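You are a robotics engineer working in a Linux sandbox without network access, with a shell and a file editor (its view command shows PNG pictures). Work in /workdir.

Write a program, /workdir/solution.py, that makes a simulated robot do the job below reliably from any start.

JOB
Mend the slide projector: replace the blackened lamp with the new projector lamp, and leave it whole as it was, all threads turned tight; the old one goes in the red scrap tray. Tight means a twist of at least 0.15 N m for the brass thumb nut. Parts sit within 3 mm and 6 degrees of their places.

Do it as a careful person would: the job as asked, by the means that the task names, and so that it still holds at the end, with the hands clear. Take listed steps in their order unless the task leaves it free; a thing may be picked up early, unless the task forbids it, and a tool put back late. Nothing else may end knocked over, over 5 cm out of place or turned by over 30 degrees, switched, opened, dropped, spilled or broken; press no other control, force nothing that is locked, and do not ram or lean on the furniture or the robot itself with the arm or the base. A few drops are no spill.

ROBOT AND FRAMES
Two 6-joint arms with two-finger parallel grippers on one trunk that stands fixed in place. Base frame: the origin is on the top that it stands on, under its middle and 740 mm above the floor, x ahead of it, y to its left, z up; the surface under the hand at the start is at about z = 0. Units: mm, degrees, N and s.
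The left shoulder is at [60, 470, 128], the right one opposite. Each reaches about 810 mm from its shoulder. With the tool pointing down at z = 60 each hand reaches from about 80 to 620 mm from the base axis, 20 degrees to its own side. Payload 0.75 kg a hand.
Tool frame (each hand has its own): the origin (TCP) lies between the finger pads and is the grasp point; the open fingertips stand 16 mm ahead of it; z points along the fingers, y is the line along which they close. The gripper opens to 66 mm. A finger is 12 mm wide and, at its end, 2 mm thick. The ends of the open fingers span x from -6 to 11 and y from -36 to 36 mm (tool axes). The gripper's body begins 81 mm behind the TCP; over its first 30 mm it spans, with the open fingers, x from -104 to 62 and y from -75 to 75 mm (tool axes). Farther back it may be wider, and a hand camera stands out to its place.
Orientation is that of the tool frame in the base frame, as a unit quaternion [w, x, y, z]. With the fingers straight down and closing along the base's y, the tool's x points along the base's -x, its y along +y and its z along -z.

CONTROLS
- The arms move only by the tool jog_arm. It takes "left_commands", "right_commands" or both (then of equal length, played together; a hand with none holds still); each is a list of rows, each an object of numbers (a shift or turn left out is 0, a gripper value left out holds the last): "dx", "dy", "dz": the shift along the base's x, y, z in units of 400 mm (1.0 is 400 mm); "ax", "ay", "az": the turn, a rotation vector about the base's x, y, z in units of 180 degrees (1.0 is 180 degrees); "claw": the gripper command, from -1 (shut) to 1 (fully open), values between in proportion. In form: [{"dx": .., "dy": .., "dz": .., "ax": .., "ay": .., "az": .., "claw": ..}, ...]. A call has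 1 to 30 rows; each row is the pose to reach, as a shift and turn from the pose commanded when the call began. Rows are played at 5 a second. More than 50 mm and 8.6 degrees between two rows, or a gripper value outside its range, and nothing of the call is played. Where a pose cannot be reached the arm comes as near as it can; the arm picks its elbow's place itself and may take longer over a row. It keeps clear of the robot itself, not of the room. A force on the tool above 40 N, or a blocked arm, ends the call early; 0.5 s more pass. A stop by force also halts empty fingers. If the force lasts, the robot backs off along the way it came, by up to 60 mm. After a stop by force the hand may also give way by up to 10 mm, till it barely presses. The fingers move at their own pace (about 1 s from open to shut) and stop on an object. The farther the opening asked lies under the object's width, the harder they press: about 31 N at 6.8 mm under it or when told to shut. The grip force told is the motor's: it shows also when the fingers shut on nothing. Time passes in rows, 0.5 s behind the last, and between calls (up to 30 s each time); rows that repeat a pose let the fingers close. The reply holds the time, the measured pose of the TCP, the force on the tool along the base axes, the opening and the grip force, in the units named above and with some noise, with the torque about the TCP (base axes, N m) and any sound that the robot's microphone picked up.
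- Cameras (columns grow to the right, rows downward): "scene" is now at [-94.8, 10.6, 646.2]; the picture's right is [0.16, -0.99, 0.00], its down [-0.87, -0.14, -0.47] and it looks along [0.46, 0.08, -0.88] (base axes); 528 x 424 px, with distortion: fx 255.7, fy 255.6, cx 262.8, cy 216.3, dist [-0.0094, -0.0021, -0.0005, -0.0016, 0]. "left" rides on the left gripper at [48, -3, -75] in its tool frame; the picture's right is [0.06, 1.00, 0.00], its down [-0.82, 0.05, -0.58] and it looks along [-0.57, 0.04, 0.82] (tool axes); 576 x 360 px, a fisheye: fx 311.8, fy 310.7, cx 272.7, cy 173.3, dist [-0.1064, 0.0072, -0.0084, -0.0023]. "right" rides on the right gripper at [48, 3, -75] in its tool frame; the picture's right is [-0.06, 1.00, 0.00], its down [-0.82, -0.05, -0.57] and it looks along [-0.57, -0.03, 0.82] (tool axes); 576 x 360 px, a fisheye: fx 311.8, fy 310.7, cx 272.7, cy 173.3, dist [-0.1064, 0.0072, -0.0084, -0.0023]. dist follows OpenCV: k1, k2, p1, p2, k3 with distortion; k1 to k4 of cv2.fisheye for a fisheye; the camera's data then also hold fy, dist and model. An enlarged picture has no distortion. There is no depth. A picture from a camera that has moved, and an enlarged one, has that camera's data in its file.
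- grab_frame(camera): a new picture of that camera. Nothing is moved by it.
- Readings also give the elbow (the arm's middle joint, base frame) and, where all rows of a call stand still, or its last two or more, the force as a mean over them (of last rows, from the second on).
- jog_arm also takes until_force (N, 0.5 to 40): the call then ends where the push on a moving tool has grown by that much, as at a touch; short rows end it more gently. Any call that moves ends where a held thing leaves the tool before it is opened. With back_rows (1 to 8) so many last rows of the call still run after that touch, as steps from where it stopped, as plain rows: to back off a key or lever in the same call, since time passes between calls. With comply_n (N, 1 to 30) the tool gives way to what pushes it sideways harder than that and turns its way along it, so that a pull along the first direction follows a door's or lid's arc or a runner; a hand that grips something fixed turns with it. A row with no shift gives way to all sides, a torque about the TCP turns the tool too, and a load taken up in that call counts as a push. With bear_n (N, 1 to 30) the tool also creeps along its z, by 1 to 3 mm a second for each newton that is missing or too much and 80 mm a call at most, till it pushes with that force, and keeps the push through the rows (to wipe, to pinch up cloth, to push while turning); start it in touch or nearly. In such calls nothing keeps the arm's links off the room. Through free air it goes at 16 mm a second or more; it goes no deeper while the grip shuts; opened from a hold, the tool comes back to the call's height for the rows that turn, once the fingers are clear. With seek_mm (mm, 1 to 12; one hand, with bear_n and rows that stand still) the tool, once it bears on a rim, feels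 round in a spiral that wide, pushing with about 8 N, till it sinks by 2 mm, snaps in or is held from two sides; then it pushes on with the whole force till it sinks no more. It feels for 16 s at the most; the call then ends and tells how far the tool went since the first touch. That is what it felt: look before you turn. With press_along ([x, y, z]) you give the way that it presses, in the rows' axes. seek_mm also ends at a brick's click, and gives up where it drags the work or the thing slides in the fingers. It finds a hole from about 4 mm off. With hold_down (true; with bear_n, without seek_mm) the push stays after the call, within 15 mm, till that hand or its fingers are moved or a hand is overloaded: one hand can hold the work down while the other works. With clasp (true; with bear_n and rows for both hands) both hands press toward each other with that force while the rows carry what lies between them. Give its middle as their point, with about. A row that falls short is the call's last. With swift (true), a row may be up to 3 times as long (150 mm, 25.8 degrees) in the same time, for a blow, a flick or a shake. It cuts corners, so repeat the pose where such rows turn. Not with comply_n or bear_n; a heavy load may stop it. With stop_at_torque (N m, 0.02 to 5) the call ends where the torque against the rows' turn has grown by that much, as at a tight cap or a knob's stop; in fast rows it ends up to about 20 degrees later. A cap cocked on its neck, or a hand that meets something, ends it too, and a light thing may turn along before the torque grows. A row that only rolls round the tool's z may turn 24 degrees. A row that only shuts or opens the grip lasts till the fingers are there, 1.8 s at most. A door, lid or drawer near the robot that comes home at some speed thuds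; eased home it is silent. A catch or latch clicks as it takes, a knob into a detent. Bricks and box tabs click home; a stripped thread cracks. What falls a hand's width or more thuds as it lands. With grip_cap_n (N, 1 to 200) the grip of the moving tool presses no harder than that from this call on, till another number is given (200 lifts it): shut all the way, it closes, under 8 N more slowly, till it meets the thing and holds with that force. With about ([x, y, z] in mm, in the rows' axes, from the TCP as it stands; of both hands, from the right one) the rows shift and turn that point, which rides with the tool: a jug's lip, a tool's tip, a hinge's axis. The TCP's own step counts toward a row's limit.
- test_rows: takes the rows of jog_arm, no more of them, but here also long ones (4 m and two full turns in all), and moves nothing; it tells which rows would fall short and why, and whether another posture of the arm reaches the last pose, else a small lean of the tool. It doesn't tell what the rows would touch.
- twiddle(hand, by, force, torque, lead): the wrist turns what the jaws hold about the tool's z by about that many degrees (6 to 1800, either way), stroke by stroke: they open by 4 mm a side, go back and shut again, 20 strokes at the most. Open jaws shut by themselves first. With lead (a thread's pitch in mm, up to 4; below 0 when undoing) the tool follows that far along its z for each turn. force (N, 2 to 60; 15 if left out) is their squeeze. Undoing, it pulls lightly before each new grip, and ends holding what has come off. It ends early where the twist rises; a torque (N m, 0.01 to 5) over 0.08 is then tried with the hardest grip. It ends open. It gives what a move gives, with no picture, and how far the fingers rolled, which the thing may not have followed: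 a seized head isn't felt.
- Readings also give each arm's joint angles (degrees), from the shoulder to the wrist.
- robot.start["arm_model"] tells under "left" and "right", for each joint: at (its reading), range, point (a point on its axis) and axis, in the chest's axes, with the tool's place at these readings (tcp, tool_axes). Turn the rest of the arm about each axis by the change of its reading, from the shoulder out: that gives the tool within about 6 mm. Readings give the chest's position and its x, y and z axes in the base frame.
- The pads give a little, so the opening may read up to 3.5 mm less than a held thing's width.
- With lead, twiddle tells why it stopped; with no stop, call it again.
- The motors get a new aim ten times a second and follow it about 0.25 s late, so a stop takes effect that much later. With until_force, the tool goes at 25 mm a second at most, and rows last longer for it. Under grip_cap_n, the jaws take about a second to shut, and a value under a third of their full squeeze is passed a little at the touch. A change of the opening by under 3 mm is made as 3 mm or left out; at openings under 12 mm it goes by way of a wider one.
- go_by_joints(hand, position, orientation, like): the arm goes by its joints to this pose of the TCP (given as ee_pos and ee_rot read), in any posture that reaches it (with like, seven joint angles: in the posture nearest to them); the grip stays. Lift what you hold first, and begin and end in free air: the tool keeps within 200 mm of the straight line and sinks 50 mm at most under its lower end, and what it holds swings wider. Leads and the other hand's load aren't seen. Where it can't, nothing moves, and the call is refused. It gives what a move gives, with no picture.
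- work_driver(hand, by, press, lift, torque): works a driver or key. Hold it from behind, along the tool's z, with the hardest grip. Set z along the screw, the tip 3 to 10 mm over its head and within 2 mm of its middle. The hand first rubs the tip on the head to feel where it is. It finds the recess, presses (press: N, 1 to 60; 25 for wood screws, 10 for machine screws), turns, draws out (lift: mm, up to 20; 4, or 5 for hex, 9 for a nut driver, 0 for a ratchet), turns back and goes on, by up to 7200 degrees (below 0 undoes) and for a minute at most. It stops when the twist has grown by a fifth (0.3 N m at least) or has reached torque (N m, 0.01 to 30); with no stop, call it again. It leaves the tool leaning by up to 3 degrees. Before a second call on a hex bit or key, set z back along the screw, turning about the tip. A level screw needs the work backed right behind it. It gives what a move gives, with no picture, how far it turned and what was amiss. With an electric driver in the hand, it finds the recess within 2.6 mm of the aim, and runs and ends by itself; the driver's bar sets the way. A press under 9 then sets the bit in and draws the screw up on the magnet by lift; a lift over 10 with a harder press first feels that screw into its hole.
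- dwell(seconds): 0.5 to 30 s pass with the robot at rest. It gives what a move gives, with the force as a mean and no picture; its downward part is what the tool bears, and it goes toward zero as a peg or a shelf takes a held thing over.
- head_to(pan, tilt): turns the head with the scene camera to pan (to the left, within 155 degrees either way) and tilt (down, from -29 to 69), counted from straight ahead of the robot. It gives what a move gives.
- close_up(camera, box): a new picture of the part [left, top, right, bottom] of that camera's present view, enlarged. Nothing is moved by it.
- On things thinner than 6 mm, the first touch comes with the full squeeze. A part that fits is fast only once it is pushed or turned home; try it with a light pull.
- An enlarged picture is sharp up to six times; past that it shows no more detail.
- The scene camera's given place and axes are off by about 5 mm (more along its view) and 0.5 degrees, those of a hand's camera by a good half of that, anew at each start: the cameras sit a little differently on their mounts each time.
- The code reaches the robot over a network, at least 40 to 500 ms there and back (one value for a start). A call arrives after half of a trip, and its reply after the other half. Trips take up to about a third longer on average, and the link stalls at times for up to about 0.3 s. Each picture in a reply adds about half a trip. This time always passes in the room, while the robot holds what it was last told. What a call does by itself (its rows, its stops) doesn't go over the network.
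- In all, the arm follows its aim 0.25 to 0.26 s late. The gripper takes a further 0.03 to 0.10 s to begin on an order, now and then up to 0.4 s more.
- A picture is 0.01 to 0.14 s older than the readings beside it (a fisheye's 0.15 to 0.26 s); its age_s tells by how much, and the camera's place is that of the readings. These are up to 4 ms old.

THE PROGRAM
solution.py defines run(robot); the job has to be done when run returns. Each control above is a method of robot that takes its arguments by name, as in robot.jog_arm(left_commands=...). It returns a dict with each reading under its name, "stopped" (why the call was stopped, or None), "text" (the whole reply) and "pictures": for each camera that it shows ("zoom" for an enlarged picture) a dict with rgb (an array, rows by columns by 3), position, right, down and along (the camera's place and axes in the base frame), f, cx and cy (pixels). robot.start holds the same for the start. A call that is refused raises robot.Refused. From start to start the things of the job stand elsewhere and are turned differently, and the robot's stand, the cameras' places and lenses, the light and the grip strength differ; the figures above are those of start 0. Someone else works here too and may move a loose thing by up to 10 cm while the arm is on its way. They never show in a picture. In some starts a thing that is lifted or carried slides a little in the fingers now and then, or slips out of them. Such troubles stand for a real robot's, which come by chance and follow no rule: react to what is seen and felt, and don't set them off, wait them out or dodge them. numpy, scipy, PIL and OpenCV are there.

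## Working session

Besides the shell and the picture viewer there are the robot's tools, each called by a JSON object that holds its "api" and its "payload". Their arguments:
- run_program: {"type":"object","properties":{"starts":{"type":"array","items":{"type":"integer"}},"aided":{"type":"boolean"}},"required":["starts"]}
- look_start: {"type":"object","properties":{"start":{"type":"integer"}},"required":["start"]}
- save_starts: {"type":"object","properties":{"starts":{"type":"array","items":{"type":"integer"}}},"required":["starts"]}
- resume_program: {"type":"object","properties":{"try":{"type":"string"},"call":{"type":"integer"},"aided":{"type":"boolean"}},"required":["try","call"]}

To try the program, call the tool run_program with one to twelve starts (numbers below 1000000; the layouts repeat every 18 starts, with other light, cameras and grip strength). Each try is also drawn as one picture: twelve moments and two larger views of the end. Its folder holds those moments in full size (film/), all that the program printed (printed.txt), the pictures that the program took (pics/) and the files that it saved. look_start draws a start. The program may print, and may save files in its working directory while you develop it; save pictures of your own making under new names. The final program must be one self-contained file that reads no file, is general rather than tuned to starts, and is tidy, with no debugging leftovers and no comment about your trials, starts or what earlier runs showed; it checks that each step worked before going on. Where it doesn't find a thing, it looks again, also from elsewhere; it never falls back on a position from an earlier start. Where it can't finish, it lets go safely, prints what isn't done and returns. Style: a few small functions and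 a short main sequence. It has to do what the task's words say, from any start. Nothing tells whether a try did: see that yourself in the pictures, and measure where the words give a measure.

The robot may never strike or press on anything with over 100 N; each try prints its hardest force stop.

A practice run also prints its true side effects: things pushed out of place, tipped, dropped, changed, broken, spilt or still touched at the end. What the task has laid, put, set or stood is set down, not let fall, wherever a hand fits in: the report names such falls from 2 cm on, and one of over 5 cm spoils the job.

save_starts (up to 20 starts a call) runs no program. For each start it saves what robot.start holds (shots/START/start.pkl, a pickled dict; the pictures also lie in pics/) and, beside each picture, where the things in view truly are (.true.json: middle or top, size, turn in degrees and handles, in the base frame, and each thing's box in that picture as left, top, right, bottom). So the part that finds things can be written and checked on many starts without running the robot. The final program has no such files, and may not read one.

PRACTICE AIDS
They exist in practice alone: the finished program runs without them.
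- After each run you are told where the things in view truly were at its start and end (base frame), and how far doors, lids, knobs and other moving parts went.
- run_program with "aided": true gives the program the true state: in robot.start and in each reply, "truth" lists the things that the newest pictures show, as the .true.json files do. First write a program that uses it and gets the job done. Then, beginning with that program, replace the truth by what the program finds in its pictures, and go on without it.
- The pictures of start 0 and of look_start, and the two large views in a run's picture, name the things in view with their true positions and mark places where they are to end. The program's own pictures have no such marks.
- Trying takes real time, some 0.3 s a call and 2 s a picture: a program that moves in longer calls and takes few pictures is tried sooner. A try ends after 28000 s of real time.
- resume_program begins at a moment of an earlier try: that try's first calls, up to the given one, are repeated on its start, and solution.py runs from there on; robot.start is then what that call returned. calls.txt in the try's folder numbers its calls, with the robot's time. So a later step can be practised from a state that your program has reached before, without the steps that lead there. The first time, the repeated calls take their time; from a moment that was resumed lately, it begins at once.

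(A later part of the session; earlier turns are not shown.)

```bash
cd /workdir && cat src/i_main.py src/e_arm.py
```

```text
# ---------------------------------------------------------------- the job

def prepare(bench):
    survey(bench)
    for part in (bench.hood, bench.baffle):
        part.holds = [hold for hold in part.holds if bench.main.postures(
            [raised(part.now() @ hold.T, h) for h in (0, CLEAR + 5 - part.seat[2, 3])]) is not None]
    reserve(bench)


def take_off(bench, part):
    arm = bench.main
    if part.on is bench.projector:
        unscrew(bench, arm, part) if part in bench.nuts else pick(bench, arm, part)
    if part.on is arm:
        park(bench, arm)


def throw_out(bench, lamp):
    for _ in range(5):
        arm = nearest_arm(bench, bench.tray.middle())
        if in_tray(bench, lamp):
            bench.reserved = []
            return
        if lamp.on is bench.projector:
            pick(bench, bench.main, lamp)
        elif lamp.on is None:
            pick_up(bench, arm, lamp)
        elif lamp.on is arm:
            scrap(bench, arm)
        elif by_top(lamp):
            hand_over(bench, lamp.on, lamp.side_holds[:10])
        else:
            park(bench, lamp.on, shared=True)
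    raise Trouble('the old lamp is not in the tray')


def put_on(bench, part):
    arm = bench.main
    rest(bench, bench.other(arm))
    if part.on is not bench.projector:
        fetch(bench, part)
    elif part not in bench.nuts:
        pick(bench, arm, part)
    screw_on(bench, arm, part) if part in bench.nuts else seat(bench, arm)
    far, turn = misfit(bench, arm, part)
    if far > 2.4 or turn > 4:
        raise Trouble('the %s does not sit right' % part.name)


def finish(bench):
    for arm in bench.arms:
        rest(bench, arm)


def steps_of(bench):
    covers = [*bench.nuts, bench.hood, bench.baffle, bench.chimney]
    return ([('look round', prepare, ())] + [('take off the ' + p.name, take_off, (p,)) for p in covers] +
            [('scrap the old lamp', throw_out, (bench.old,))] +
            [('fit the ' + p.name, put_on, (p,)) for p in [bench.new] + covers[::-1]] + [('draw back', finish, ())])


def recover(bench):
    """After a trouble: draw the hands back, and find what was lost."""
    for arm in bench.arms:
        if arm.held:
            at_projector = norm((arm.held.middle() - bench.projector.now()[:3, 3])[:2]) < 50
            arm.go(raised(arm.now(), max(CLEAR - arm.held.now()[2, 3], 0) if at_projector else 25), 6)
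        elif np.abs(arm.q - REST).max() > 8:
            arm.jaws(np.clip(arm.width + 10, 30, 66))
            arm.go(backed(arm.now(), 35), 10)
    for thing in bench.things:
        if thing.lost:
            find_again(bench, thing)
            thing.lost = False


def attempt(bench, step, things, tries=5):
    """Tells whether the step got done."""
    for count in range(tries):
        try:
            if count:
                recover(bench)
            step(bench, *things)
            return True
        except (Trouble, bench.robot.Refused) as trouble:
            print('Trouble:', trouble)
    return False


def give_up(bench):
    """Set down what is held, on a free place or else right below the hand, and draw back."""
    for arm in bench.arms:
        if arm.held and not attempt(bench, park, (arm,), 2) and arm.held:
            with suppress(Trouble, bench.robot.Refused):
                arm.feel(raised(arm.now(), -arm.now()[2, 3]), -UP, 3)
                let_go(arm, None)
    attempt(bench, finish, (), 2)


def run(robot):
    bench = Bench(robot)
    steps = steps_of(bench)
    for i, (_, step, things) in enumerate(steps):
        if not attempt(bench, step, things):
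            give_up(bench)
            print('Not done:', ', '.join(what for what, _, _ in steps[i:]))
            return
    print('Done.')


# ---------------------------------------------------------------- what is believed, the head and the arms

class Trouble(Exception):
    """A step did not work."""


def lose(thing):
    thing.lost = True
    raise Trouble('the %s is not where it should be' % thing.name)


class Belief:
    """A Gaussian over named groups of numbers, improved by measurements."""

    def __init__(self, **spreads):
        ends = np.cumsum([len(s) for s in spreads.values()])
        self.part = {k: np.arange(e - len(s), e) for (k, s), e in zip(spreads.items(), ends)}
        self.x, self.cov = np.zeros(ends[-1]), np.diag(np.concatenate(list(spreads.values())) ** 2.)

    def __getitem__(self, name):
        return self.x[self.part[name]]

    def slopes(self, names, f, x):
        at = lambda y: f(*[y[self.part[n]] for n in names])
        value = at(x)
        J = np.zeros((len(value), len(x)))
        for i in np.concatenate([self.part[n] for n in names]):
            J[:, i] = (at(x + 0.01 * (np.arange(len(x)) == i)) - value) / 0.01
        return value, J

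    def learn(self, sightings):
        """Each sighting is (names, f, covariance), where f(the named groups) should be zero."""
        x = self.x
        noise = block_diag(*[s[2] for s in sightings])
        for _ in range(3):
            parts = [self.slopes(names, f, x) for names, f, _ in sightings]
            miss, J = np.concatenate([p[0] for p in parts]), np.vstack([p[1] for p in parts])
            gain = np.linalg.solve(J @ self.cov @ J.T + noise, J @ self.cov).T
            x = self.x - gain @ (miss + J @ (self.x - x))
        self.x, self.cov = x, self.cov - gain @ J @ self.cov
        self.cov = (self.cov + self.cov.T) / 2

    def loosen(self, name, spread):
        self.cov[self.part[name], self.part[name]] += np.asarray(spread, float) ** 2


def enlarged(robot, camera, lens, T, point, radius):
    """A close picture of a ball round the point, from a camera at T."""
    q = apply(inv(T), point)
    uv = np.clip(lens.pixels(q), 30, (lens.w - 30, lens.h - 30))
    half = max(np.arctan2(radius, norm(q)) * lens.f[0], 30)
    frame = np.clip(np.r_[uv - half, uv + half], 0, (lens.w, lens.h) * 2)
    return View(robot.close_up(camera=camera, box=frame.tolist())['pictures']['zoom'])


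class Head:
    """The scene camera. A view's pose(x) is the camera's true pose if its group of the belief is x."""
    side, spread = 'head', np.array([4, 4, 6, 0.4, 0.4, 0.4])

    def __init__(self, robot, belief):
        self.robot, self.belief, self.lens = robot, belief, View(robot.start['pictures']['scene'])

    def placed(self, view):
        within = inv(self.lens.T) @ view.T
        view.pose = lambda x: self.lens.T @ nudge(x) @ within
        view.T = view.pose(self.belief['head'])
        return view

    def wide(self):
        return self.placed(View(self.robot.grab_frame(camera='scene')['pictures']['scene']))

    def picture(self, point, radius):
        return self.placed(enlarged(self.robot, 'scene', self.lens, self.lens.T @ nudge(self.belief['head']), point, radius))


class Lag:
    """How far each joint comes to rest behind its aim, learned as the arm moves.

    It is a sum of a constant, the sag under the arm's weight and under a load, and a friction that grows with the weight."""

    def __init__(self, chain):
        self.chain = chain
        self.gains = np.array([[0, 0, 0, 0.3, 0], [0, 0.6, 0.3, 0.35, 0.15], [0, 0.6, 0.3, 0.35, 0.15]] + [[0, 0.6, 0.6, 0.1, 0]] * 3)
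        self.cov = np.array([np.diag([0.2, 0.4, 0.2, 0.15, 0.1]) ** 2] * 6)

    def terms(self, q, load, sign):
        lever, sign = self.chain.rises(q) / np.radians(300), np.broadcast_to(sign, 6)
        return np.column_stack([np.ones(6), lever, lever * load, sign, sign * np.abs(lever)])

    def __call__(self, q, load, sign):
        return (self.terms(q, load, sign) * self.gains).sum(1)

    def learn(self, q, load, sign, lag):
        terms, miss = self.terms(q, load, sign), np.clip(lag - self(q, load, sign), -1, 1)
        for j in np.nonzero(sign)[0]:
            self.cov[j] += np.diag([0.06, 0, 0, 0.02, 0]) ** 2
            pull = self.cov[j] @ terms[j]
            gain = pull / (terms[j] @ pull + 0.13 ** 2)
            self.gains[j] += gain * miss[j]
            self.cov[j] -= np.outer(gain, pull)


class Arm:
    """One arm. Poses given to it and told by it are true ones: readings corrected by the belief."""
    # Joint zeros, joint scales, sag, sag under a load, the arm's foot, the camera's mount.
    spread = np.r_[1.5, 1.5, 1.5, 3, 3, 3, [0.4] * 6, [0.5] * 6, [0.3] * 6, [2] * 3, [0.3] * 3, [3] * 3, [0.25] * 3]

    def __init__(self, robot, side, belief):
        self.robot, self.side, self.belief = robot, side, belief
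        self.chain = Chain(robot.start, side)
        self.lag, self.slid = Lag(self.chain), np.zeros(6)
        self.held, self.span, self.snapped, self.barred = None, 0., False, []
        self.take_in(robot.start)
        self.lens = View(robot.start['pictures'][side])
        self.mount, self.aim = inv(self.read) @ self.lens.T, self.read

    # -- where it is

    def take_in(self, reply):
        s = self.side
        w, x, y, z = reply[s + '_ee_rot']
        self.width, self.torque = reply[s + '_gripper_width'], np.array(reply[s + '_ft_torque'])
        self.q = np.array(reply[s + '_joint angles'])[self.chain.real] * self.chain.sense
        self.set_reading(pose(reply[s + '_ee_pos'], Rotation.from_quat([x, y, z, w]).as_matrix()))

    def set_reading(self, T):
        self.read, self.q = T, self.chain.near(T, self.q)

    def load(self):
        return self.held.weight if self.held else 0.

    def links(self, q, x=None, load=None):
        """The true poses of tool, upper arm and forearm at the read joint angles q."""
        x = self.belief[self.side] if x is None else x
        bend = (x[12:18] + x[18:24] * (self.load() if load is None else load)) * self.chain.rises(q) / np.radians(300)
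        q = q + x[:6] + x[6:12] * np.sin(np.radians(q - (60, 0, 90, 0, 90, 0))) + bend
        return nudge(x[24:30]) @ np.array(self.chain.links(q))

    def now(self):
        return self.links(self.q)[0]

    def camera(self, x=None):
        """The camera's true pose in the tool's frame."""
        return self.mount @ nudge((self.belief[self.side] if x is None else x)[30:])

    def shapes(self, q=None, width=None):
        """Its fingers, hand and links with their poses."""
        tool, upper, fore = self.links(self.q if q is None else q)
        half = (self.width if width is None else width) / 2
        return [(FINGERS[s], tool @ pose((0, s * half, 0))) for s in FINGERS] + [(HAND, tool), (FOREARM, fore), (UPPER_ARM, upper)]

    def joints_for(self, goal, q):
        """The joint angles, near q, to be read when the tool truly is at goal; None if out of reach."""
        for _ in range(3):
            q = self.chain.solve(moved(self.chain.tool(q), gap(self.links(q)[0], goal)), q)
            if q is None:
                return None
        return q

    def posture(self, goal, near=None):
        """Joint angles for goal that leave some room to the joints' ends and to the wrist's dead point, or None."""
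        q = min(self.chain.postures(goal), key=lambda q: abs(q[3]), default=None) if near is None else near
        q = None if q is None else self.joints_for(goal, q)
        roomy = q is not None and np.all(np.abs(q - self.chain.range.T).min(0) > (8, 2, 6, 8, 1.5, 8)) and abs(q[4]) > 14
        roomy = roomy and all(np.abs(q - bad).max() > 12 for bad in self.barred)
        return q if roomy and (near is None or np.abs(q - near).max() < 70) else None

    def postures(self, goals):
        """The same for poses that the tool passes one after the other; None unless it reaches all."""
        qs = []
        for goal in goals:
            qs.append(self.posture(goal, qs[-1] if qs else None))
            if qs[-1] is None:
                return None
        return np.array(qs)

    # -- moving

    def call(self, name, aim, **arguments):
        """A move to a new commanded pose. Tells whether a twist that was asked for has ended it."""
        reply = getattr(self.robot, name)(**arguments)
        self.take_in(reply)
        self.snapped, stopped = 'snap' in reply['text'], reply['stopped']
        self.aim = self.chain.tool(self.q + self.lag(self.q, self.load(), 0)) if stopped else aim
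        if self.held and self.width < self.span - 5:
            lose(self.release(None))
        if stopped and 'stop_at_torque' not in arguments:
            raise Trouble('the %s arm was stopped: %s' % (self.side, stopped))
        return bool(stopped)

    def aimed(self):
        """The joint angles of the commanded pose."""
        return self.chain.near(self.aim, self.q)

    def rows(self, steps, width=None, **options):
        """Play shifts and turns of the commanded pose; the jaws get their order with the first."""
        rows = [dict(zip(('dx', 'dy', 'dz', 'ax', 'ay', 'az'), np.r_[s[:3] / 400, s[3:] / 180].tolist())) for s in steps]
        if width is not None:
            rows[0]['claw'] = float(np.clip(width / 33 - 1, -1, 1))
        return self.call('jog_arm', moved(self.aim, steps[-1]), **{self.side + '_commands': rows}, **options)

    def jaws(self, width, **options):
        self.rows([np.zeros(6)], width, **options)

    def go(self, goal, pace=25.):
        """Straight to goal, `pace` mm a row, allowing for the joints' friction."""
        start, end = self.q, self.joints_for(goal, self.q)
        if end is None or np.abs(end - start).max() > 100:
            raise Trouble('the %s arm does not reach' % self.side)
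        self.slid = np.sign(end - start) * (np.abs(end - start) > 0.06)
        back, ahead, wanted = (self.lag(end, self.load(), sign) for sign in (-1, 1, self.slid))
        lead = np.where(self.slid, wanted, np.clip(self.aimed() - start, back, np.maximum(ahead, back)))
        way = gap(self.aim, self.chain.tool(end + lead))
        n = int(np.clip(np.ceil(max(norm(way[:3]) / pace, norm(way[3:]) / 6)), 1, 30))
        slack = gap(self.aim, self.chain.tool(start + lead)) * (n > 1) * (norm(self.aimed() - start - lead) < 3)
        self.rows([slack + (way - slack) * (i + 1) / n for i in range(n)])

    def adapt(self):
        """After a move through free air: learn how far the joints that were to move trail their aim."""
        self.lag.learn(self.q, self.load(), self.slid, self.aimed() - self.q)

    def settle(self, goal, within=0.6, point=TIPS, tries=5):
        """Go on correcting till that point of the tool is within so many mm of its place."""
        for _ in range(tries):
            if norm((apply(self.now(), point) - apply(goal, point)) @ goal[:3, :3] * (1, 1, 0.4)) < within:
                break
            self.go(goal)
            self.adapt()

    def feel(self, goal, way, give, beyond=0., step=2.5):
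        """Step along `way` to goal and beyond, till something keeps the tool `give` mm behind. Returns how far goal still is."""
        short = lambda: (goal - self.now())[:3, 3] @ way
        aim = short()
        while short() - aim < give and aim > -beyond:
            aim = max(aim - step, -beyond)
            self.go(pose(-aim * way) @ goal, step)
            if self.snapped:
                break
        return short()

    def press(self, force):
        """Bear down by so many more newtons; each soft joint takes its share, so that the tool does not tilt."""
        give = -0.0143 * force * self.chain.rises(self.q)
        self.rows([gap(self.aim, self.chain.tool(self.aimed() + give))] * 2)

    def swing(self, end):
        """To these joint angles, all joints moving evenly; piece by piece where the robot refuses the whole way."""
        first, middle, last = self.chain.tool(np.linspace(self.q, end, 3))[:, :3, 3]
        try:
            if norm(middle - (first + last) / 2) < 150:
                return self.by_joints(end)
        except self.robot.Refused:
            if np.abs(end - self.q).max() < 25:
                self.go(self.links(end)[0], 15)
                if np.abs(end - self.q).max() > 4:
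                    raise Trouble('the %s arm is in its own way' % self.side)
                return
        self.swing((self.q + end) / 2)
        self.swing(end)

    def by_joints(self, end):
        self.slid = np.where(np.abs(end - self.q) > 1, np.sign(end - self.q), 0)
        end = np.clip(end + self.lag(end, self.load(), self.slid), *(self.chain.range + (0.3, -0.3)).T)
        aim = self.chain.tool(end)
        x, y, z, w = Rotation.from_matrix(aim[:3, :3]).as_quat()
        self.call('go_by_joints', aim, hand=self.side, position=aim[:3, 3].tolist(), orientation=[w, x, y, z],
                  like=np.insert(end * self.chain.sense, 2, 0).tolist())
        self.adapt()

    def roll(self, by, ahead, width, **options):
        """Set the jaws, then turn the wrist about the tool's z and go so far along it."""
        n, z = int(abs(by) / 23) + 1, self.aim[:3, 2]
        return self.rows([np.r_[z * ahead, z * by] * i / n for i in range(n + 1)], width, **options)

    def twist(self, by):
        """Turn the wrist on a little and rest. Returns the torque against the turn."""
        z = self.aim[:3, 2]
        self.rows([np.r_[0, 0, 0, z * by]] * 4)
        return -self.torque @ z

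    # -- holding

    def grasp(self, thing, width):
        self.jaws(0, grip_cap_n=thing.squeeze)
        self.jaws(0)
        if not width - 5 < self.width < width + 3:
            self.jaws(width + 14)
            raise Trouble('the fingers missed the %s' % thing.name)
        self.held, self.span = thing, self.width
        thing.put_at(thing.now(), self)

    def release(self, onto):
        thing, self.held = self.held, None
        thing.put_at(thing.now(), onto)
        return thing

    # -- its camera

    def placed(self, view):
        """A view's pose(x) is the camera's true pose if the arm's group of the belief is x."""
        self.set_reading(view.T @ inv(self.mount))
        q, load = self.q, self.load()
        view.pose = lambda x: self.links(q, x, load)[0] @ self.camera(x)
        view.T = view.pose(self.belief[self.side])
        return view

    def wide(self):
        return self.placed(View(self.robot.grab_frame(camera=self.side)['pictures'][self.side]))

    def picture(self, point, radius):
        return self.placed(enlarged(self.robot, self.side, self.lens, self.now() @ self.camera(), point, radius))
```

{"api": "run_program", "payload": {"starts": [42,29,30,31,32,33], "aided": true}}

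```text
start 42: the program ran to its end; ended at 883 s after 604 calls; force stops 0; side effects: none; picture: runs/029_start42/film.png
truly, at the start (base frame, mm): slide projector middle [221.0, -26.0, 87.0], turned -120.0 degrees; lamp hood middle [254.0, 31.0, 107.0], turned -120.0 degrees; new projector lamp middle [275.0, -318.0, 24.0], turned 139.0 degrees; brass thumb nut middle [222.0, 50.0, 178.0], turned -120.0 degrees; brass thumb nut middle [287.0, 12.0, 178.0], turned -120.0 degrees; scrap top [203.0, 387.0, 4.0], turned -119.0 degrees; spare lamp parts board middle [243.0, -279.0, 11.0], turned -103.0 degrees; red scrap tray middle [203.0, 387.0, 15.0], turned -119.0 degrees
truly, at the end (base frame, mm): slide projector middle [221.0, -26.0, 87.0], turned -120.0 degrees; lamp chimney middle [255.0, 30.0, 84.0], turned -115.0 degrees; copper heat baffle middle [255.0, 31.0, 147.0], turned -120.0 degrees; lamp hood middle [411.0, 205.0, 72.0], turned 38.0 degrees; new projector lamp middle [254.0, 31.0, 79.0], turned -62.0 degrees; brass thumb nut middle [298.0, 159.0, 16.0], turned -36.0 degrees; brass thumb nut middle [139.0, 118.0, 16.0], turned -104.0 degrees; blackened lamp middle [202.0, 386.0, 20.0], turned -17.0 degrees; scrap top [203.0, 387.0, 4.0], turned -119.0 degrees; red scrap tray middle [203.0, 387.0, 15.0], turned -119.0 degrees; projector leaflet middle [557.0, 413.0, 133.0], turned -86.0 degrees; spare lamp parts board middle [243.0, -279.0, 11.0], turned -103.0 degrees
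truly, parts that move: toaster browning dial turns from 0 (shut) to 250 (open) degrees: 100 at the start, 100 to 100 on the way, 100 at the end; toaster cancel button slides from 0 (shut) to 2 (open) mm: -0 at the start, -0 to -0 on the way, -0 at the end
Trouble: the hood is not where it should be
Trouble: the projector is not where it should be
Trouble: the hood is not where it should be
Trouble: the hood is not to be found
Trouble: the hood is not to be found
Not done: fit the hood, fit the thumb nut, fit the thumb nut, draw back

start 29: the program ran to its end; ended at 901 s after 673 calls; force stops 0; side effects: none; picture: runs/029_start29/film.png
truly, at the start (base frame, mm): slide projector middle [253.0, 118.0, 87.0], turned 13.0 degrees; lamp hood middle [189.0, 103.0, 107.0], turned 13.0 degrees; new projector lamp middle [335.0, 381.0, 16.0], turned -60.0 degrees; brass thumb nut middle [197.0, 66.0, 178.0], turned 13.0 degrees; brass thumb nut middle [180.0, 140.0, 178.0], turned 13.0 degrees; scrap top [61.0, -152.0, 4.0], turned 82.0 degrees; spare lamp parts board middle [433.0, 258.0, 11.0], turned 56.0 degrees
truly, at the end (base frame, mm): slide projector middle [253.0, 118.0, 87.0], turned 13.0 degrees; lamp hood middle [189.0, 103.0, 106.0], turned 13.0 degrees; new projector lamp middle [188.0, 103.0, 79.0], turned 116.0 degrees; brass thumb nut middle [197.0, 66.0, 178.0], turned 58.0 degrees; brass thumb nut middle [180.0, 140.0, 178.0], turned 56.0 degrees; blackened lamp middle [39.0, -154.0, 20.0], turned 172.0 degrees; scrap top [61.0, -151.0, 4.0], turned 82.0 degrees; spare lamp parts board middle [433.0, 258.0, 11.0], turned 56.0 degrees
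Done.

start 30: the program ran to its end; ended at 1182 s after 694 calls; force stops 0; side effects: none; picture: runs/029_start30/film.png
truly, at the start (base frame, mm): slide projector middle [181.0, -22.0, 87.0], turned 84.0 degrees; lamp hood middle [174.0, -88.0, 107.0], turned 84.0 degrees; new projector lamp middle [109.0, 261.0, 24.0], turned -17.0 degrees; brass thumb nut middle [212.0, -92.0, 178.0], turned 84.0 degrees; brass thumb nut middle [137.0, -84.0, 178.0], turned 84.0 degrees; scrap top [155.0, -295.0, 4.0], turned 56.0 degrees; red scrap tray middle [155.0, -295.0, 15.0], turned 56.0 degrees
truly, at the end (base frame, mm): slide projector middle [183.0, -23.0, 87.0], turned 83.0 degrees; lamp hood middle [174.0, -87.0, 106.0], turned 83.0 degrees; new projector lamp middle [175.0, -89.0, 79.0], turned 165.0 degrees; brass thumb nut middle [212.0, -93.0, 178.0], turned 121.0 degrees; brass thumb nut middle [137.0, -84.0, 178.0], turned 113.0 degrees; blackened lamp middle [152.0, -285.0, 20.0], turned 118.0 degrees; scrap top [155.0, -295.0, 4.0], turned 56.0 degrees; toaster browning dial middle [270.0, -682.0, 38.0], turned to 100.0 degrees (shut 0.0, open 250.0); toaster cancel button middle [330.0, -685.0, 38.0], slid to -0.0 (shut 0.0, open 2.0); toaster lever middle [300.0, -791.0, 126.0], slid to -0.0 (shut 0.0, open 76.0); red scrap tray middle [155.0, -295.0, 15.0], turned 56.0 degrees; toaster middle [300.0, -822.0, 95.0], turned 180.0 degrees; spare lamp parts board middle [80.0, 252.0, 11.0], turned 65.0 degrees
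truly, parts that move: toaster browning dial turns from 0 (shut) to 250 (open) degrees: 100 at the start, 100 to 100 on the way, 100 at the end; toaster cancel button slides from 0 (shut) to 2 (open) mm: -0 at the start, -0 to -0 on the way, -0 at the end; toaster lever slides from 0 (shut) to 76 (open) mm: -0 at the start, -0 to -0 on the way, -0 at the end
Done.

start 31: the program ran to its end; ended at 1121 s after 634 calls; force stops 0; side effects: none; picture: runs/029_start31/film.png
truly, at the start (base frame, mm): slide projector middle [215.0, 105.0, 87.0], turned 19.0 degrees; lamp hood middle [152.0, 84.0, 107.0], turned 19.0 degrees; new projector lamp middle [417.0, 273.0, 24.0], turned 12.0 degrees; brass thumb nut middle [164.0, 48.0, 178.0], turned 19.0 degrees; brass thumb nut middle [140.0, 120.0, 178.0], turned 19.0 degrees; scrap top [20.0, -179.0, 4.0], turned 42.0 degrees; spare lamp parts board middle [467.0, 273.0, 11.0], turned 43.0 degrees
truly, at the end (base frame, mm): slide projector middle [215.0, 105.0, 87.0], turned 19.0 degrees; lamp hood middle [153.0, 84.0, 106.0], turned 19.0 degrees; new projector lamp middle [152.0, 84.0, 79.0], turned 99.0 degrees; brass thumb nut middle [164.0, 48.0, 178.0], turned 64.0 degrees; brass thumb nut middle [140.0, 120.0, 178.0], turned 65.0 degrees; blackened lamp middle [22.0, -173.0, 20.0], turned 132.0 degrees; scrap top [20.0, -178.0, 4.0], turned 42.0 degrees; spare lamp parts board middle [467.0, 273.0, 11.0], turned 43.0 degrees
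Done.

start 32: the program ran to its end; ended at 1141 s after 669 calls; force stops 0; side effects: none; picture: runs/029_start32/film.png
truly, at the start (base frame, mm): slide projector middle [216.0, 128.0, 87.0], turned 2.0 degrees; lamp hood middle [150.0, 125.0, 107.0], turned 2.0 degrees; new projector lamp middle [428.0, 285.0, 24.0], turned -30.0 degrees; brass thumb nut middle [151.0, 87.0, 178.0], turned 2.0 degrees; brass thumb nut middle [148.0, 163.0, 178.0], turned 2.0 degrees; scrap top [31.0, -219.0, 4.0], turned 9.0 degrees; spare lamp parts board middle [459.0, 251.0, 11.0], turned 24.0 degrees
truly, at the end (base frame, mm): slide projector middle [216.0, 127.0, 87.0], turned 3.0 degrees; lamp hood middle [151.0, 123.0, 106.0], turned 2.0 degrees; new projector lamp middle [150.0, 124.0, 79.0], turned 61.0 degrees; brass thumb nut middle [151.0, 86.0, 178.0], turned 47.0 degrees; brass thumb nut middle [148.0, 162.0, 178.0], turned 46.0 degrees; blackened lamp middle [37.0, -229.0, 20.0], turned 99.0 degrees; scrap top [32.0, -218.0, 4.0], turned 9.0 degrees; spare lamp parts board middle [459.0, 251.0, 11.0], turned 24.0 degrees
truly, parts that move: toaster browning dial turns from 0 (shut) to 250 (open) degrees: 100 at the start, 100 to 100 on the way, 100 at the end; toaster cancel button slides from 0 (shut) to 2 (open) mm: -0 at the start, -0 to -0 on the way, -0 at the end; toaster lever slides from 0 (shut) to 76 (open) mm: -0 at the start, -0 to -0 on the way, -0 at the end
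Done.

start 33: the program ran to its end; ended at 1071 s after 627 calls; force stops 0; side effects: none; picture: runs/029_start33/film.png
truly, at the start (base frame, mm): slide projector middle [219.0, 84.0, 87.0], turned -117.0 degrees; lamp hood middle [249.0, 143.0, 107.0], turned -117.0 degrees; new projector lamp middle [268.0, -227.0, 24.0], turned -141.0 degrees; brass thumb nut middle [215.0, 160.0, 178.0], turned -117.0 degrees; brass thumb nut middle [283.0, 126.0, 178.0], turned -117.0 degrees; scrap top [332.0, 326.0, 4.0], turned -62.0 degrees; red scrap tray middle [332.0, 326.0, 15.0], turned -62.0 degrees; projector leaflet middle [612.0, 389.0, 133.0], turned -83.0 degrees; spare lamp parts board middle [301.0, -228.0, 11.0], turned -59.0 degrees
truly, at the end (base frame, mm): slide projector middle [219.0, 84.0, 87.0], turned -117.0 degrees; lamp hood middle [249.0, 142.0, 106.0], turned -117.0 degrees; new projector lamp middle [249.0, 143.0, 79.0], turned -60.0 degrees; brass thumb nut middle [215.0, 160.0, 178.0], turned -79.0 degrees; brass thumb nut middle [283.0, 126.0, 178.0], turned -117.0 degrees; blackened lamp middle [324.0, 325.0, 20.0], turned -157.0 degrees; scrap top [332.0, 326.0, 4.0], turned -62.0 degrees; red scrap tray middle [332.0, 326.0, 15.0], turned -62.0 degrees; spare lamp parts board middle [301.0, -228.0, 11.0], turned -59.0 degrees; projector leaflet middle [612.0, 389.0, 133.0], turned -83.0 degrees; toaster browning dial middle [130.0, 732.0, 38.0], turned to 100.0 degrees (shut 0.0, open 250.0)
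truly, parts that move: toaster browning dial turns from 0 (shut) to 250 (open) degrees: 100 at the start, 100 to 100 on the way, 100 at the end; toaster cancel button slides from 0 (shut) to 2 (open) mm: -0 at the start, -0 to -0 on the way, -0 at the end
Done.
```

```bash
cd /workdir && cat src/f_bench.py src/g_moves.py
```

```text
# ---------------------------------------------------------------- the bench: seeing

CELL, CORNER = 10., np.array([-400., -800.])        # the map of the table
TALL = 280.                                         # height taken for anything large that is not known
SURE = 0.65                                         # share of its outline by which a thing counts as seen


class Bench:
    """The table with its things, the robot's eyes and arms, and what is known of them."""

    def __init__(self, robot):
        self.belief = Belief(left=Arm.spread, right=Arm.spread, head=Head.spread, projector=np.array([30, 30, 10]))
        self.robot, self.head = robot, Head(robot, self.belief)
        self.arms = [Arm(robot, side, self.belief) for side in ('left', 'right')]
        self.projector, self.tray, self.board = make_projector(), make_tray(), make_board()
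        self.nuts, self.hood, self.baffle, self.chimney = [make_nut(-38), make_nut(38)], make_hood(), make_baffle(), make_chimney()
        self.old, self.new = make_lamp('old lamp', 'dark'), make_lamp('new lamp', 'blue')
        parts = [*self.nuts, self.hood, self.baffle, self.chimney, self.old]
        for part in parts:
            part.on, part.T = self.projector, part.seat
        self.things = [self.projector, *parts, self.new, self.tray, self.board]
        self.stand = [(POLE, np.eye(4))] + [(FOOT, pose(arm.chain.shoulder)) for arm in self.arms]
        self.bare = self.to_wall = None
        self.reserved = []

    def known(self):
        return [t for t in self.things if (t.on if isinstance(t.on, Thing) else t).T is not None]

    def other(self, arm):
        return self.arms[arm is self.arms[0]]

    def robot_in(self, view, eye):
        """The robot's own pieces, as that eye sees them."""
        shapes = self.stand + [s for arm in self.arms for s in arm.shapes()[:2 if arm is eye else 5]]
        return [(shape.pieces, inv(view.T) @ T) for shape, T in shapes]

    def scene(self, view, eye, without=()):
        return [(t.pieces, inv(view.T) @ t.now()) for t in self.known() if t not in without] + self.robot_in(view, eye)

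    def fit(self, view, eye, loose, camera=np.full(6, 1e-3), slides=None):
        """Fit things, each loose = {thing: (frame, spread)} about its frame, and the camera; the first thing leads.

        Returns the fit, the first thing's share, and the things' poses. slides: reach, in mm, of a search beforehand."""
        things = list(loose)
        before = [inv(frame) @ t.now() for t, (frame, _) in loose.items()]
        rest = self.scene(view, eye, things)
        poses = lambda x: [frame @ nudge(v) @ T for (frame, _), v, T in zip(loose.values(), x[6:].reshape(-1, 6), before)]

        def scenes(x):
            fixed, free = inv(view.T), inv(view.T @ nudge(x[:6]))
            return [[(t.pieces, (fixed if t.on is eye else free) @ T) for t, T in zip(things, poses(x))] + rest]

        spread = np.concatenate([camera] + [s for _, s in loose.values()])
        used, middle = range(len(things)), apply(inv(view.T), things[0].middle())
        px, whole = view.f[0] / norm(middle), camera[3] > 0.1

        def slid(x, most):
            for turn in shifts(view, scenes(x)[0], used, int(np.clip(slides * px, 8, 130)), most):
                way = loose[things[0]][0][:3, :3].T @ view.T[:3, :3] @ (rot(turn).T @ middle - middle)
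                yield x + np.r_[(np.r_[0, 0, 0, turn, 0, 0, 0] if whole else np.r_[np.zeros(6), way]), np.zeros(len(x) - 9)]

        def starts():
            yield np.zeros(len(spread))
            if slides:
                yield from slid(np.zeros(len(spread)), 2)
                for x in np.random.default_rng(0).normal(size=(10, len(spread))):
                    yield from slid(x * spread * (np.arange(len(x)) < 12), 1)

        best, steps = (-1, None), (max(2.2 * px, 8), max(1.4 * px, 6), 5, 3, 2, 1.5, 1.5)
        for i, x in enumerate(starts()):
            fit = Fit([view], scenes, spread, used, x, steps)
            best = max(best, (fit.share(None if whole or len(things) > 1 else 0, max(1.2, 0.35 * px)), fit), key=lambda b: b[0])
            if best[0] > 0.85 - 0.03 * i:
                break
        return best[1], best[0], poses(best[1].x)

    def play_of(self, thing, eye, doubt):
        """The frame about which a thing may be off, and by how much."""
        if thing.on is eye:
            return eye.now() @ pose(TIPS), np.array([doubt + 1.5, 0.5, doubt + 1.5, 1, doubt + 4, 1.5])
        tilt = 1.5 if thing.on is None and thing.upright() else 4
        return pose(thing.middle()), np.array([doubt, doubt, min(doubt, 4), tilt, tilt, 1 + doubt / 2])

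    def look(self, eye, thing, doubt=3., view=None):
        """Measure a thing that is within about `doubt` mm of where it is thought to be. Returns how well it was seen."""
        view = view or eye.picture(thing.middle(), norm(thing.size) / 2 + 4 + 1.5 * doubt)
        loose = {t: self.play_of(thing, eye, doubt) for t in [thing] + [t for t in self.things if t.on is thing]}
        _, share, poses = self.fit(view, eye, loose, slides=2.5 * doubt * (doubt > 2))
        if share < SURE + 0.1 and doubt < 5:
            return self.look(eye, thing, 7.)
        if share > SURE:
            thing.put_at(poses[0], thing.on)
        return share

    def sight(self, eye, part=None, doubt=1.5, radius=75):
        """Measure the eye against the projector, and with it the thing in its hand and the given part."""
        projector = self.projector
        view = eye.picture(apply(projector.now(), (20, 0, 115)) if part is None else part.middle(), radius + 2 * doubt)
        loose = {projector: (projector.now(), np.full(6, 1e-3))}
        for t in self.known():
            if t is part or t.on is eye:
                loose[t] = self.play_of(t, eye, doubt if t.on is eye else 3.)
            elif t.on is projector and (t in self.nuts or t is self.hood or self.hood.on is not projector):
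                loose[t] = t.now(), np.array([0.4, 0.4, 0.3, 0.15, 0.15, 0.4])
        fit, share, poses = self.fit(view, eye, loose, np.repeat([1.6, 0.45], 3) * doubt, 4 * doubt * (doubt > 2))
        if share < (0.7 if doubt < 8 else 0.6):
            if doubt < 8:
                return self.sight(eye, part, 9., radius + 20)
            lose(projector)
        place, seen = projector.now(), inv(view.T @ nudge(fit.x[:6])) @ projector.now()
        for k, (t, T) in enumerate(zip(loose, poses)):
            if (t is part or t.on is eye) and fit.share(k, 2) > 0.6:
                t.put_at(T, t.on)
            elif t is part:
                lose(t)

        def miss(x, p):
            d = seen @ inv(place @ flat(p[0], p[1], 0, p[2])) @ view.pose(x)
            return np.r_[d[:3, 3], rotvec(d)]

        self.belief.loosen('projector', np.array([0.15, 0.15, 0.05]) * (100 if doubt > 8 else 1))
        self.belief.loosen(eye.side, 0.03 * (np.arange(len(eye.spread)) < 6))
        self.learn([((eye.side, 'projector'), miss, fit.cov[:6, :6] + np.diag([0.15] * 3 + [0.04] * 3) ** 2)])

    def learn(self, sightings):
        self.belief.learn(sightings)
        x, y, yaw = self.belief['projector']
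        self.projector.T = self.projector.T @ flat(x, y, 0, yaw)
        self.belief.x[self.belief.part['projector']] = 0

    def sight_fingers(self, arm):
        """Measure the camera against its own fingers."""
        view, mount = arm.picture(apply(arm.now(), (0, 0, 0)), 38), arm.belief[arm.side][30:]
        scenes = lambda x: [[(FINGERS[s].exact, inv(arm.camera() @ nudge(x[:6])) @ pose((0, s * (arm.width + x[6]) / 2, 0)))
                             for s in FINGERS]]
        tips = apply(inv(arm.camera()), TIPS)
        starts = [np.r_[tips - rot(turn).T @ tips, np.zeros(4)] for turn in shifts(view, scenes(np.zeros(7))[0], (0, 1), 70, 3)]
        fit = max((Fit([view], scenes, [4] * 3 + [0.3] * 3 + [0.5], (0, 1), x, (14, 10, 7, 5, 3, 2, 2)) for x in starts),
                  key=lambda f: f.share(px=2))
        if fit.share(px=2) > 0.8:
            self.learn([((arm.side,), lambda x: x[30:] - mount - fit.x[:6], fit.cov[:6, :6] + np.diag([0.3] * 3 + [0.1] * 3) ** 2)])

    def spot(self, eye, thing, near=None, view=None):
        """Find a thing on the table by its colours, and make sure of it by its edges."""
        view, was = view or eye.wide(), (thing.on, thing.T)
        parts = [t for t in self.things if t.on is thing]
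        likely = lambda p: (self.to_wall is None or self.on_map(self.to_wall, p) > 15) and (
            norm(p) < 750 if near is None else norm((p - near)[:2]) < 170)
        found, close, at = [], None, None
        for T in guesses(view, thing, [(thing.pieces, np.eye(4))] + [(t.pieces, t.T) for t in parts],
                         self.scene(view, eye, [thing, self.board, self.tray] + parts), likely):
            best = max([f[0] for f in found], default=0)
            thing.on, thing.T = None, T
            if best > 0.85 or best > 0.7 and norm(thing.middle() - at) > 25:
                break
            if close is None or norm(thing.middle() - at) > 25:
                at = thing.middle()
                close = eye.picture(at, norm(thing.size) / 2 + 25)
            found.append((self.look(eye, thing, 8., close), thing.T))
        share, T = max(found, key=lambda f: f[0], default=(0, None))
        if share < SURE:
            thing.on, thing.T = was
            return False
        if thing.period == 180 and was[1] is not None and was[0] is None and T[:3, 0] @ was[1][:3, 0] < 0:
            T = T @ spin(2, 180)
        thing.T = flat(*T[:2, 3], 0, bearing(T[:, 0])) if thing is self.projector else T
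        return True

    # -- room

    def map_table(self, view):
        """For each cell of the table's level: how far to the edge of the bare table, and to something large and unknown."""
        cells = np.moveaxis(np.mgrid[:120, :160], 0, -1) * CELL + CORNER
        q = apply(inv(view.T), np.dstack([cells, np.zeros(cells.shape[:2])]))
        uv = view.pixels(q)
        u, v = np.clip(uv, 0, (view.w - 1, view.h - 1)).round().astype(int).transpose(2, 0, 1)
        covered = cv2.dilate(paint(view, self.scene(view, self.head)), np.ones((9, 9)))
        seen = view.inside(uv) & (q[..., 2] > 0.5 * np.linalg.norm(q, axis=2)) & (covered[v, u] == 0)
        bare = seen & (cv2.medianBlur(tinted(view, table_hue(view), 'table'), 5)[v, u] > 0.15)
        bare = ndimage.binary_opening(bare | ~seen, iterations=3) & bare
        other = ~bare[tuple(ndimage.distance_transform_edt(~seen, return_distances=False, return_indices=True))]
        label, _ = ndimage.label(ndimage.binary_opening(other, iterations=2, border_value=1))
        large = (label > 0) & (np.bincount(label.ravel())[label] > 500)
        self.bare, self.to_wall = (CELL * ndimage.distance_transform_edt(m) for m in (bare, ~large))

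    @staticmethod
    def on_map(values, pts):
        return ndimage.map_coordinates(values, ((np.atleast_2d(pts)[:, :2] - CORNER) / CELL).T, order=1, mode='nearest')

    def clearance(self, pts, shapes, walls=True):
        far = np.full(len(pts), 99.)
        if self.to_wall is not None:
            to_wall = np.hypot(np.maximum(self.on_map(self.to_wall, pts) - CELL, 0), np.maximum(pts[:, 2] - TALL, 0))
            far = np.where(walls, to_wall, far)
        for shape, T in shapes:
            far = np.minimum(far, shape.distance(apply(inv(T), pts)))
        return far

    def obstacles(self, arm, skip=()):
        return [(t, t.now()) for t in self.known() if t.on is not arm and t not in skip] + self.stand

    def room(self, *what):
        return float(self.rooms(*what).min())

    def rooms(self, arm, qs, width=None, skip=(), other=None):
        """The room, beyond a margin, that the arm has at each of these sets of joint angles.

        Things in skip don't count; other: the other arm's shapes, if it is to be elsewhere by then."""
        own, margins = arm.shapes(np.atleast_2d(qs), width), [1.5, 1.5, 7, 12, 13]
        if arm.held and arm.held not in skip:
            own, margins = own + [(arm.held, own[2][1] @ arm.held.T)], margins + [4]
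        pts = np.hstack([apply(T, shape.skin) for shape, T in own])
        margin = np.broadcast_to(np.repeat(margins, [len(shape.skin) for shape, _ in own]), pts.shape[:2])
        shapes = self.obstacles(arm, skip) + (self.other(arm).shapes() if other is None else other)
        far = self.clearance(pts.reshape(-1, 3), shapes, margin.ravel() < 13).reshape(margin.shape)
        return (np.minimum(far, pts[..., 2]) - margin).min(1)


# ---------------------------------------------------------------- moving about

REST = np.array([0., -25, 92, 0, 108, 0])
LIFTS = [np.array([0, -back, fold, 0, back - fold, 0]) for back, fold in ((10, -4), (20, -8), (32, -8), (40, 15), (55, 25))]


def way(bench, arm, end, want, trials):
    """Postures that lead to `end` with the wanted room, or None. Ways grow from both ends: by lifts, then by trial."""
    ends, dice = np.array([arm.q, end]), np.random.default_rng(trials)
    tight = bench.rooms(arm, ends) - 1.5

    def clear(a, b):
        qs = np.linspace(a, b, int(np.abs((b - a) * (1, 1, 1, 0.6, 0.6, 0.3)).max() / 3) + 2)
        need = np.where(np.abs(qs[:, None] - ends).max(2) < 15, tight, want).min(1)
        return np.all(bench.rooms(arm, qs) >= np.minimum(need, want))

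    if clear(*ends):
        return [end]
    grown = [[arm.q]], [[end]]
    for i in range(2 * len(LIFTS) + trials):
        mine, theirs = grown[i % 2], grown[1 - i % 2]
        if i < 2 * len(LIFTS):
            path, step = mine[0], LIFTS[i // 2]
        else:
            path, step = mine[dice.integers(len(mine))], dice.uniform() * dice.normal(LIFTS[1], (30, 15, 20, 30, 30, 80))
        q = np.clip(path[-1] + step, *(arm.chain.range + (3, -3)).T)
        if clear(path[-1], q):
            mine.append(path + [q])
            for other in theirs[:6] if i < 2 * len(LIFTS) else sorted(theirs, key=lambda p: norm(p[-1] - q))[:2]:
                if clear(q, other[-1]):
                    whole = mine[-1] + other[::-1]
                    return (whole[::-1] if i % 2 else whole)[1:]
    return None


def swing(bench, arm, end):
    """To these joint angles by a clear way. They stay barred to the arm if it does not get there."""
    arm.barred.append(end)
    for want, trials in ((7, 0), (2, 0), (5, 150), (-2, 400)):
        postures = way(bench, arm, end, want, trials)
        if postures:
            for q in postures:
                arm.swing(q)
            arm.barred.pop()
            return
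    raise Trouble('the %s arm has no clear way' % arm.side)


def reach(bench, arm, goal, q):
    """To a pose and its posture: straight if it is near."""
    way = gap(arm.now(), goal)
    if norm(way[:3]) < 60 and norm(way[3:]) < 12:
        arm.go(goal, 15)
    else:
        swing(bench, arm, q)


def rest(bench, arm):
    if np.abs(arm.q - REST).max() > 8:
        swing(bench, arm, REST)


def choose(options, rate, what, spare=0):
    """The first option with room to spare, else the roomiest. rate(option) gives (room, postures) or None."""
    rated = []
    for option in options:
        rating = rate(option)
        if rating is not None:
            rated.append((rating[0], option, rating[1]))
            if rating[0] >= spare:
                break
    if not rated or max(r[0] for r in rated) < -4:
        raise Trouble('there is no room to ' + what)
    return max(rated, key=lambda r: r[0])[1:]


def rate_path(bench, arm, goals, width=None, skip=(), other=None):
    """Room along tool poses from the innermost to the outermost; at that one, the things in skip count too."""
    qs = arm.postures(goals)
    if qs is None:
        return None
    path = np.vstack([np.linspace(a, b, 3, endpoint=False) for a, b in zip(qs, qs[1:])] + [qs[-1:]])
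    return min(bench.room(arm, path, width, skip, other), bench.room(arm, qs[-1], width, (), other)), qs


def facing(arm, point, roll, tilt, far):
    """A tool pose from which the camera sees the point from so far, just clear of the fingers."""
    ahead = arm.mount[:3, 3] + far * unit(arm.mount[:3, 2] - 0.08 * arm.mount[:3, 1])
    return flat(*point, bearing(point - arm.chain.shoulder)) @ spin(1, -tilt) @ spin(2, roll) @ DOWN @ pose(-ahead)


def peer(bench, arm, point, far, rolls=(0, -60, 60, -120, 120), least=0):
    """Bring the camera to bear on a point."""
    def rate(T):
        q = arm.posture(T)
        return None if q is None else (bench.room(arm, q) - 15, q)
    views = [facing(arm, point, roll, tilt, far + more) for more in (0, 40, 80, 130) for tilt in range(least, 60, 12) for roll in rolls]
    swing(bench, arm, choose(views, rate, 'look')[1])


# ---------------------------------------------------------------- getting to know the bench

def nearest_arm(bench, point):
    return min(bench.arms, key=lambda arm: norm((point - arm.chain.shoulder)[:2]))


def find(bench, thing, arm=None):
    """Find a thing that is on the table: from where the hand is, from the head, and then from elsewhere."""
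    near = thing.middle() if thing.T is not None else None
    if arm and not arm.held and bench.spot(arm, thing, near):
        return
    for arm in bench.arms:
        rest(bench, arm)
    if bench.spot(bench.head, thing):
        return
    places = [t.middle() for t in (thing, bench.board, bench.projector) if t.T is not None]
    for place in places + [np.array([x, y, 0.]) for x in (300, 120) for y in (-250, 250)]:
        arm = nearest_arm(bench, place)
        for rolls in ((0, -40, 40), (100, -100, 140, -140)):
            try:
                rest(bench, bench.other(arm))
                peer(bench, arm, place * (1, 1, 0), 300, rolls)
            except Trouble:
                continue
            if not arm.held and bench.spot(arm, thing):
                return
    raise Trouble('the %s is not to be found' % thing.name)


def find_again(bench, thing):
    """Find a thing that fell or was moved: back on its seat, caught above it, or on the table."""
    projector, last = bench.projector, thing.now()
    over_seat = thing.seat is not None and norm((thing.middle() - apply(projector.now() @ thing.seat, thing.centre))[:2]) < 60
    on_table = None, thing.resting(thing.middle(), bearing(last[:, 0]), thing.rests[0])
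    thing.on, thing.T = (projector, thing.seat) if over_seat else on_table
    for arm in bench.arms:
        rest(bench, arm)
    for height in (0, *thing.mouths) * over_seat:
        thing.T = raised(thing.seat, height)
        with suppress(Trouble):
            return bench.sight(bench.head, thing)
    thing.on, thing.T = on_table
    find(bench, thing)


def calibrate(bench, arm):
    """Look at the projector from several sides, to learn where hand and camera truly are."""
    arm.jaws(30)
    bench.sight_fingers(arm)
    arm.jaws(66)
    views = [((0, 30), 0, 290, 7.), ((80, 50), 0, 220, 5.), ((0, 30), 24, 220, 3.), ((-80, -50), 0, 220, 3.), ((130, -130, 0), 0, 220, 3.)]
    for rolls, least, far, doubt in views:
        peer(bench, arm, apply(bench.projector.now(), (20, 0, 130)), far, rolls, least)
        bench.sight(arm, doubt=doubt, radius=0.4 * far)
    rest(bench, arm)


def survey(bench):
    """Find the projector, measure all cameras against it, and then find the rest."""
    head = bench.head
    for arm in bench.arms:
        rest(bench, arm)
    view = head.wide()
    if not bench.spot(head, bench.projector, view=view):
        find(bench, bench.projector)
    bench.sight(head, doubt=4., radius=140)
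    bench.map_table(view)
    bench.main = nearest_arm(bench, bench.hood.middle())
    for arm in (bench.main, bench.other(bench.main)):
        calibrate(bench, arm)
    view = head.wide()
    missing = [t for t in (bench.tray, bench.board, bench.new) if not bench.spot(head, t, view=view)]
    bench.map_table(view)
    for thing in missing:
        with suppress(*[Trouble] * (thing is bench.board)):
            find(bench, thing)
```

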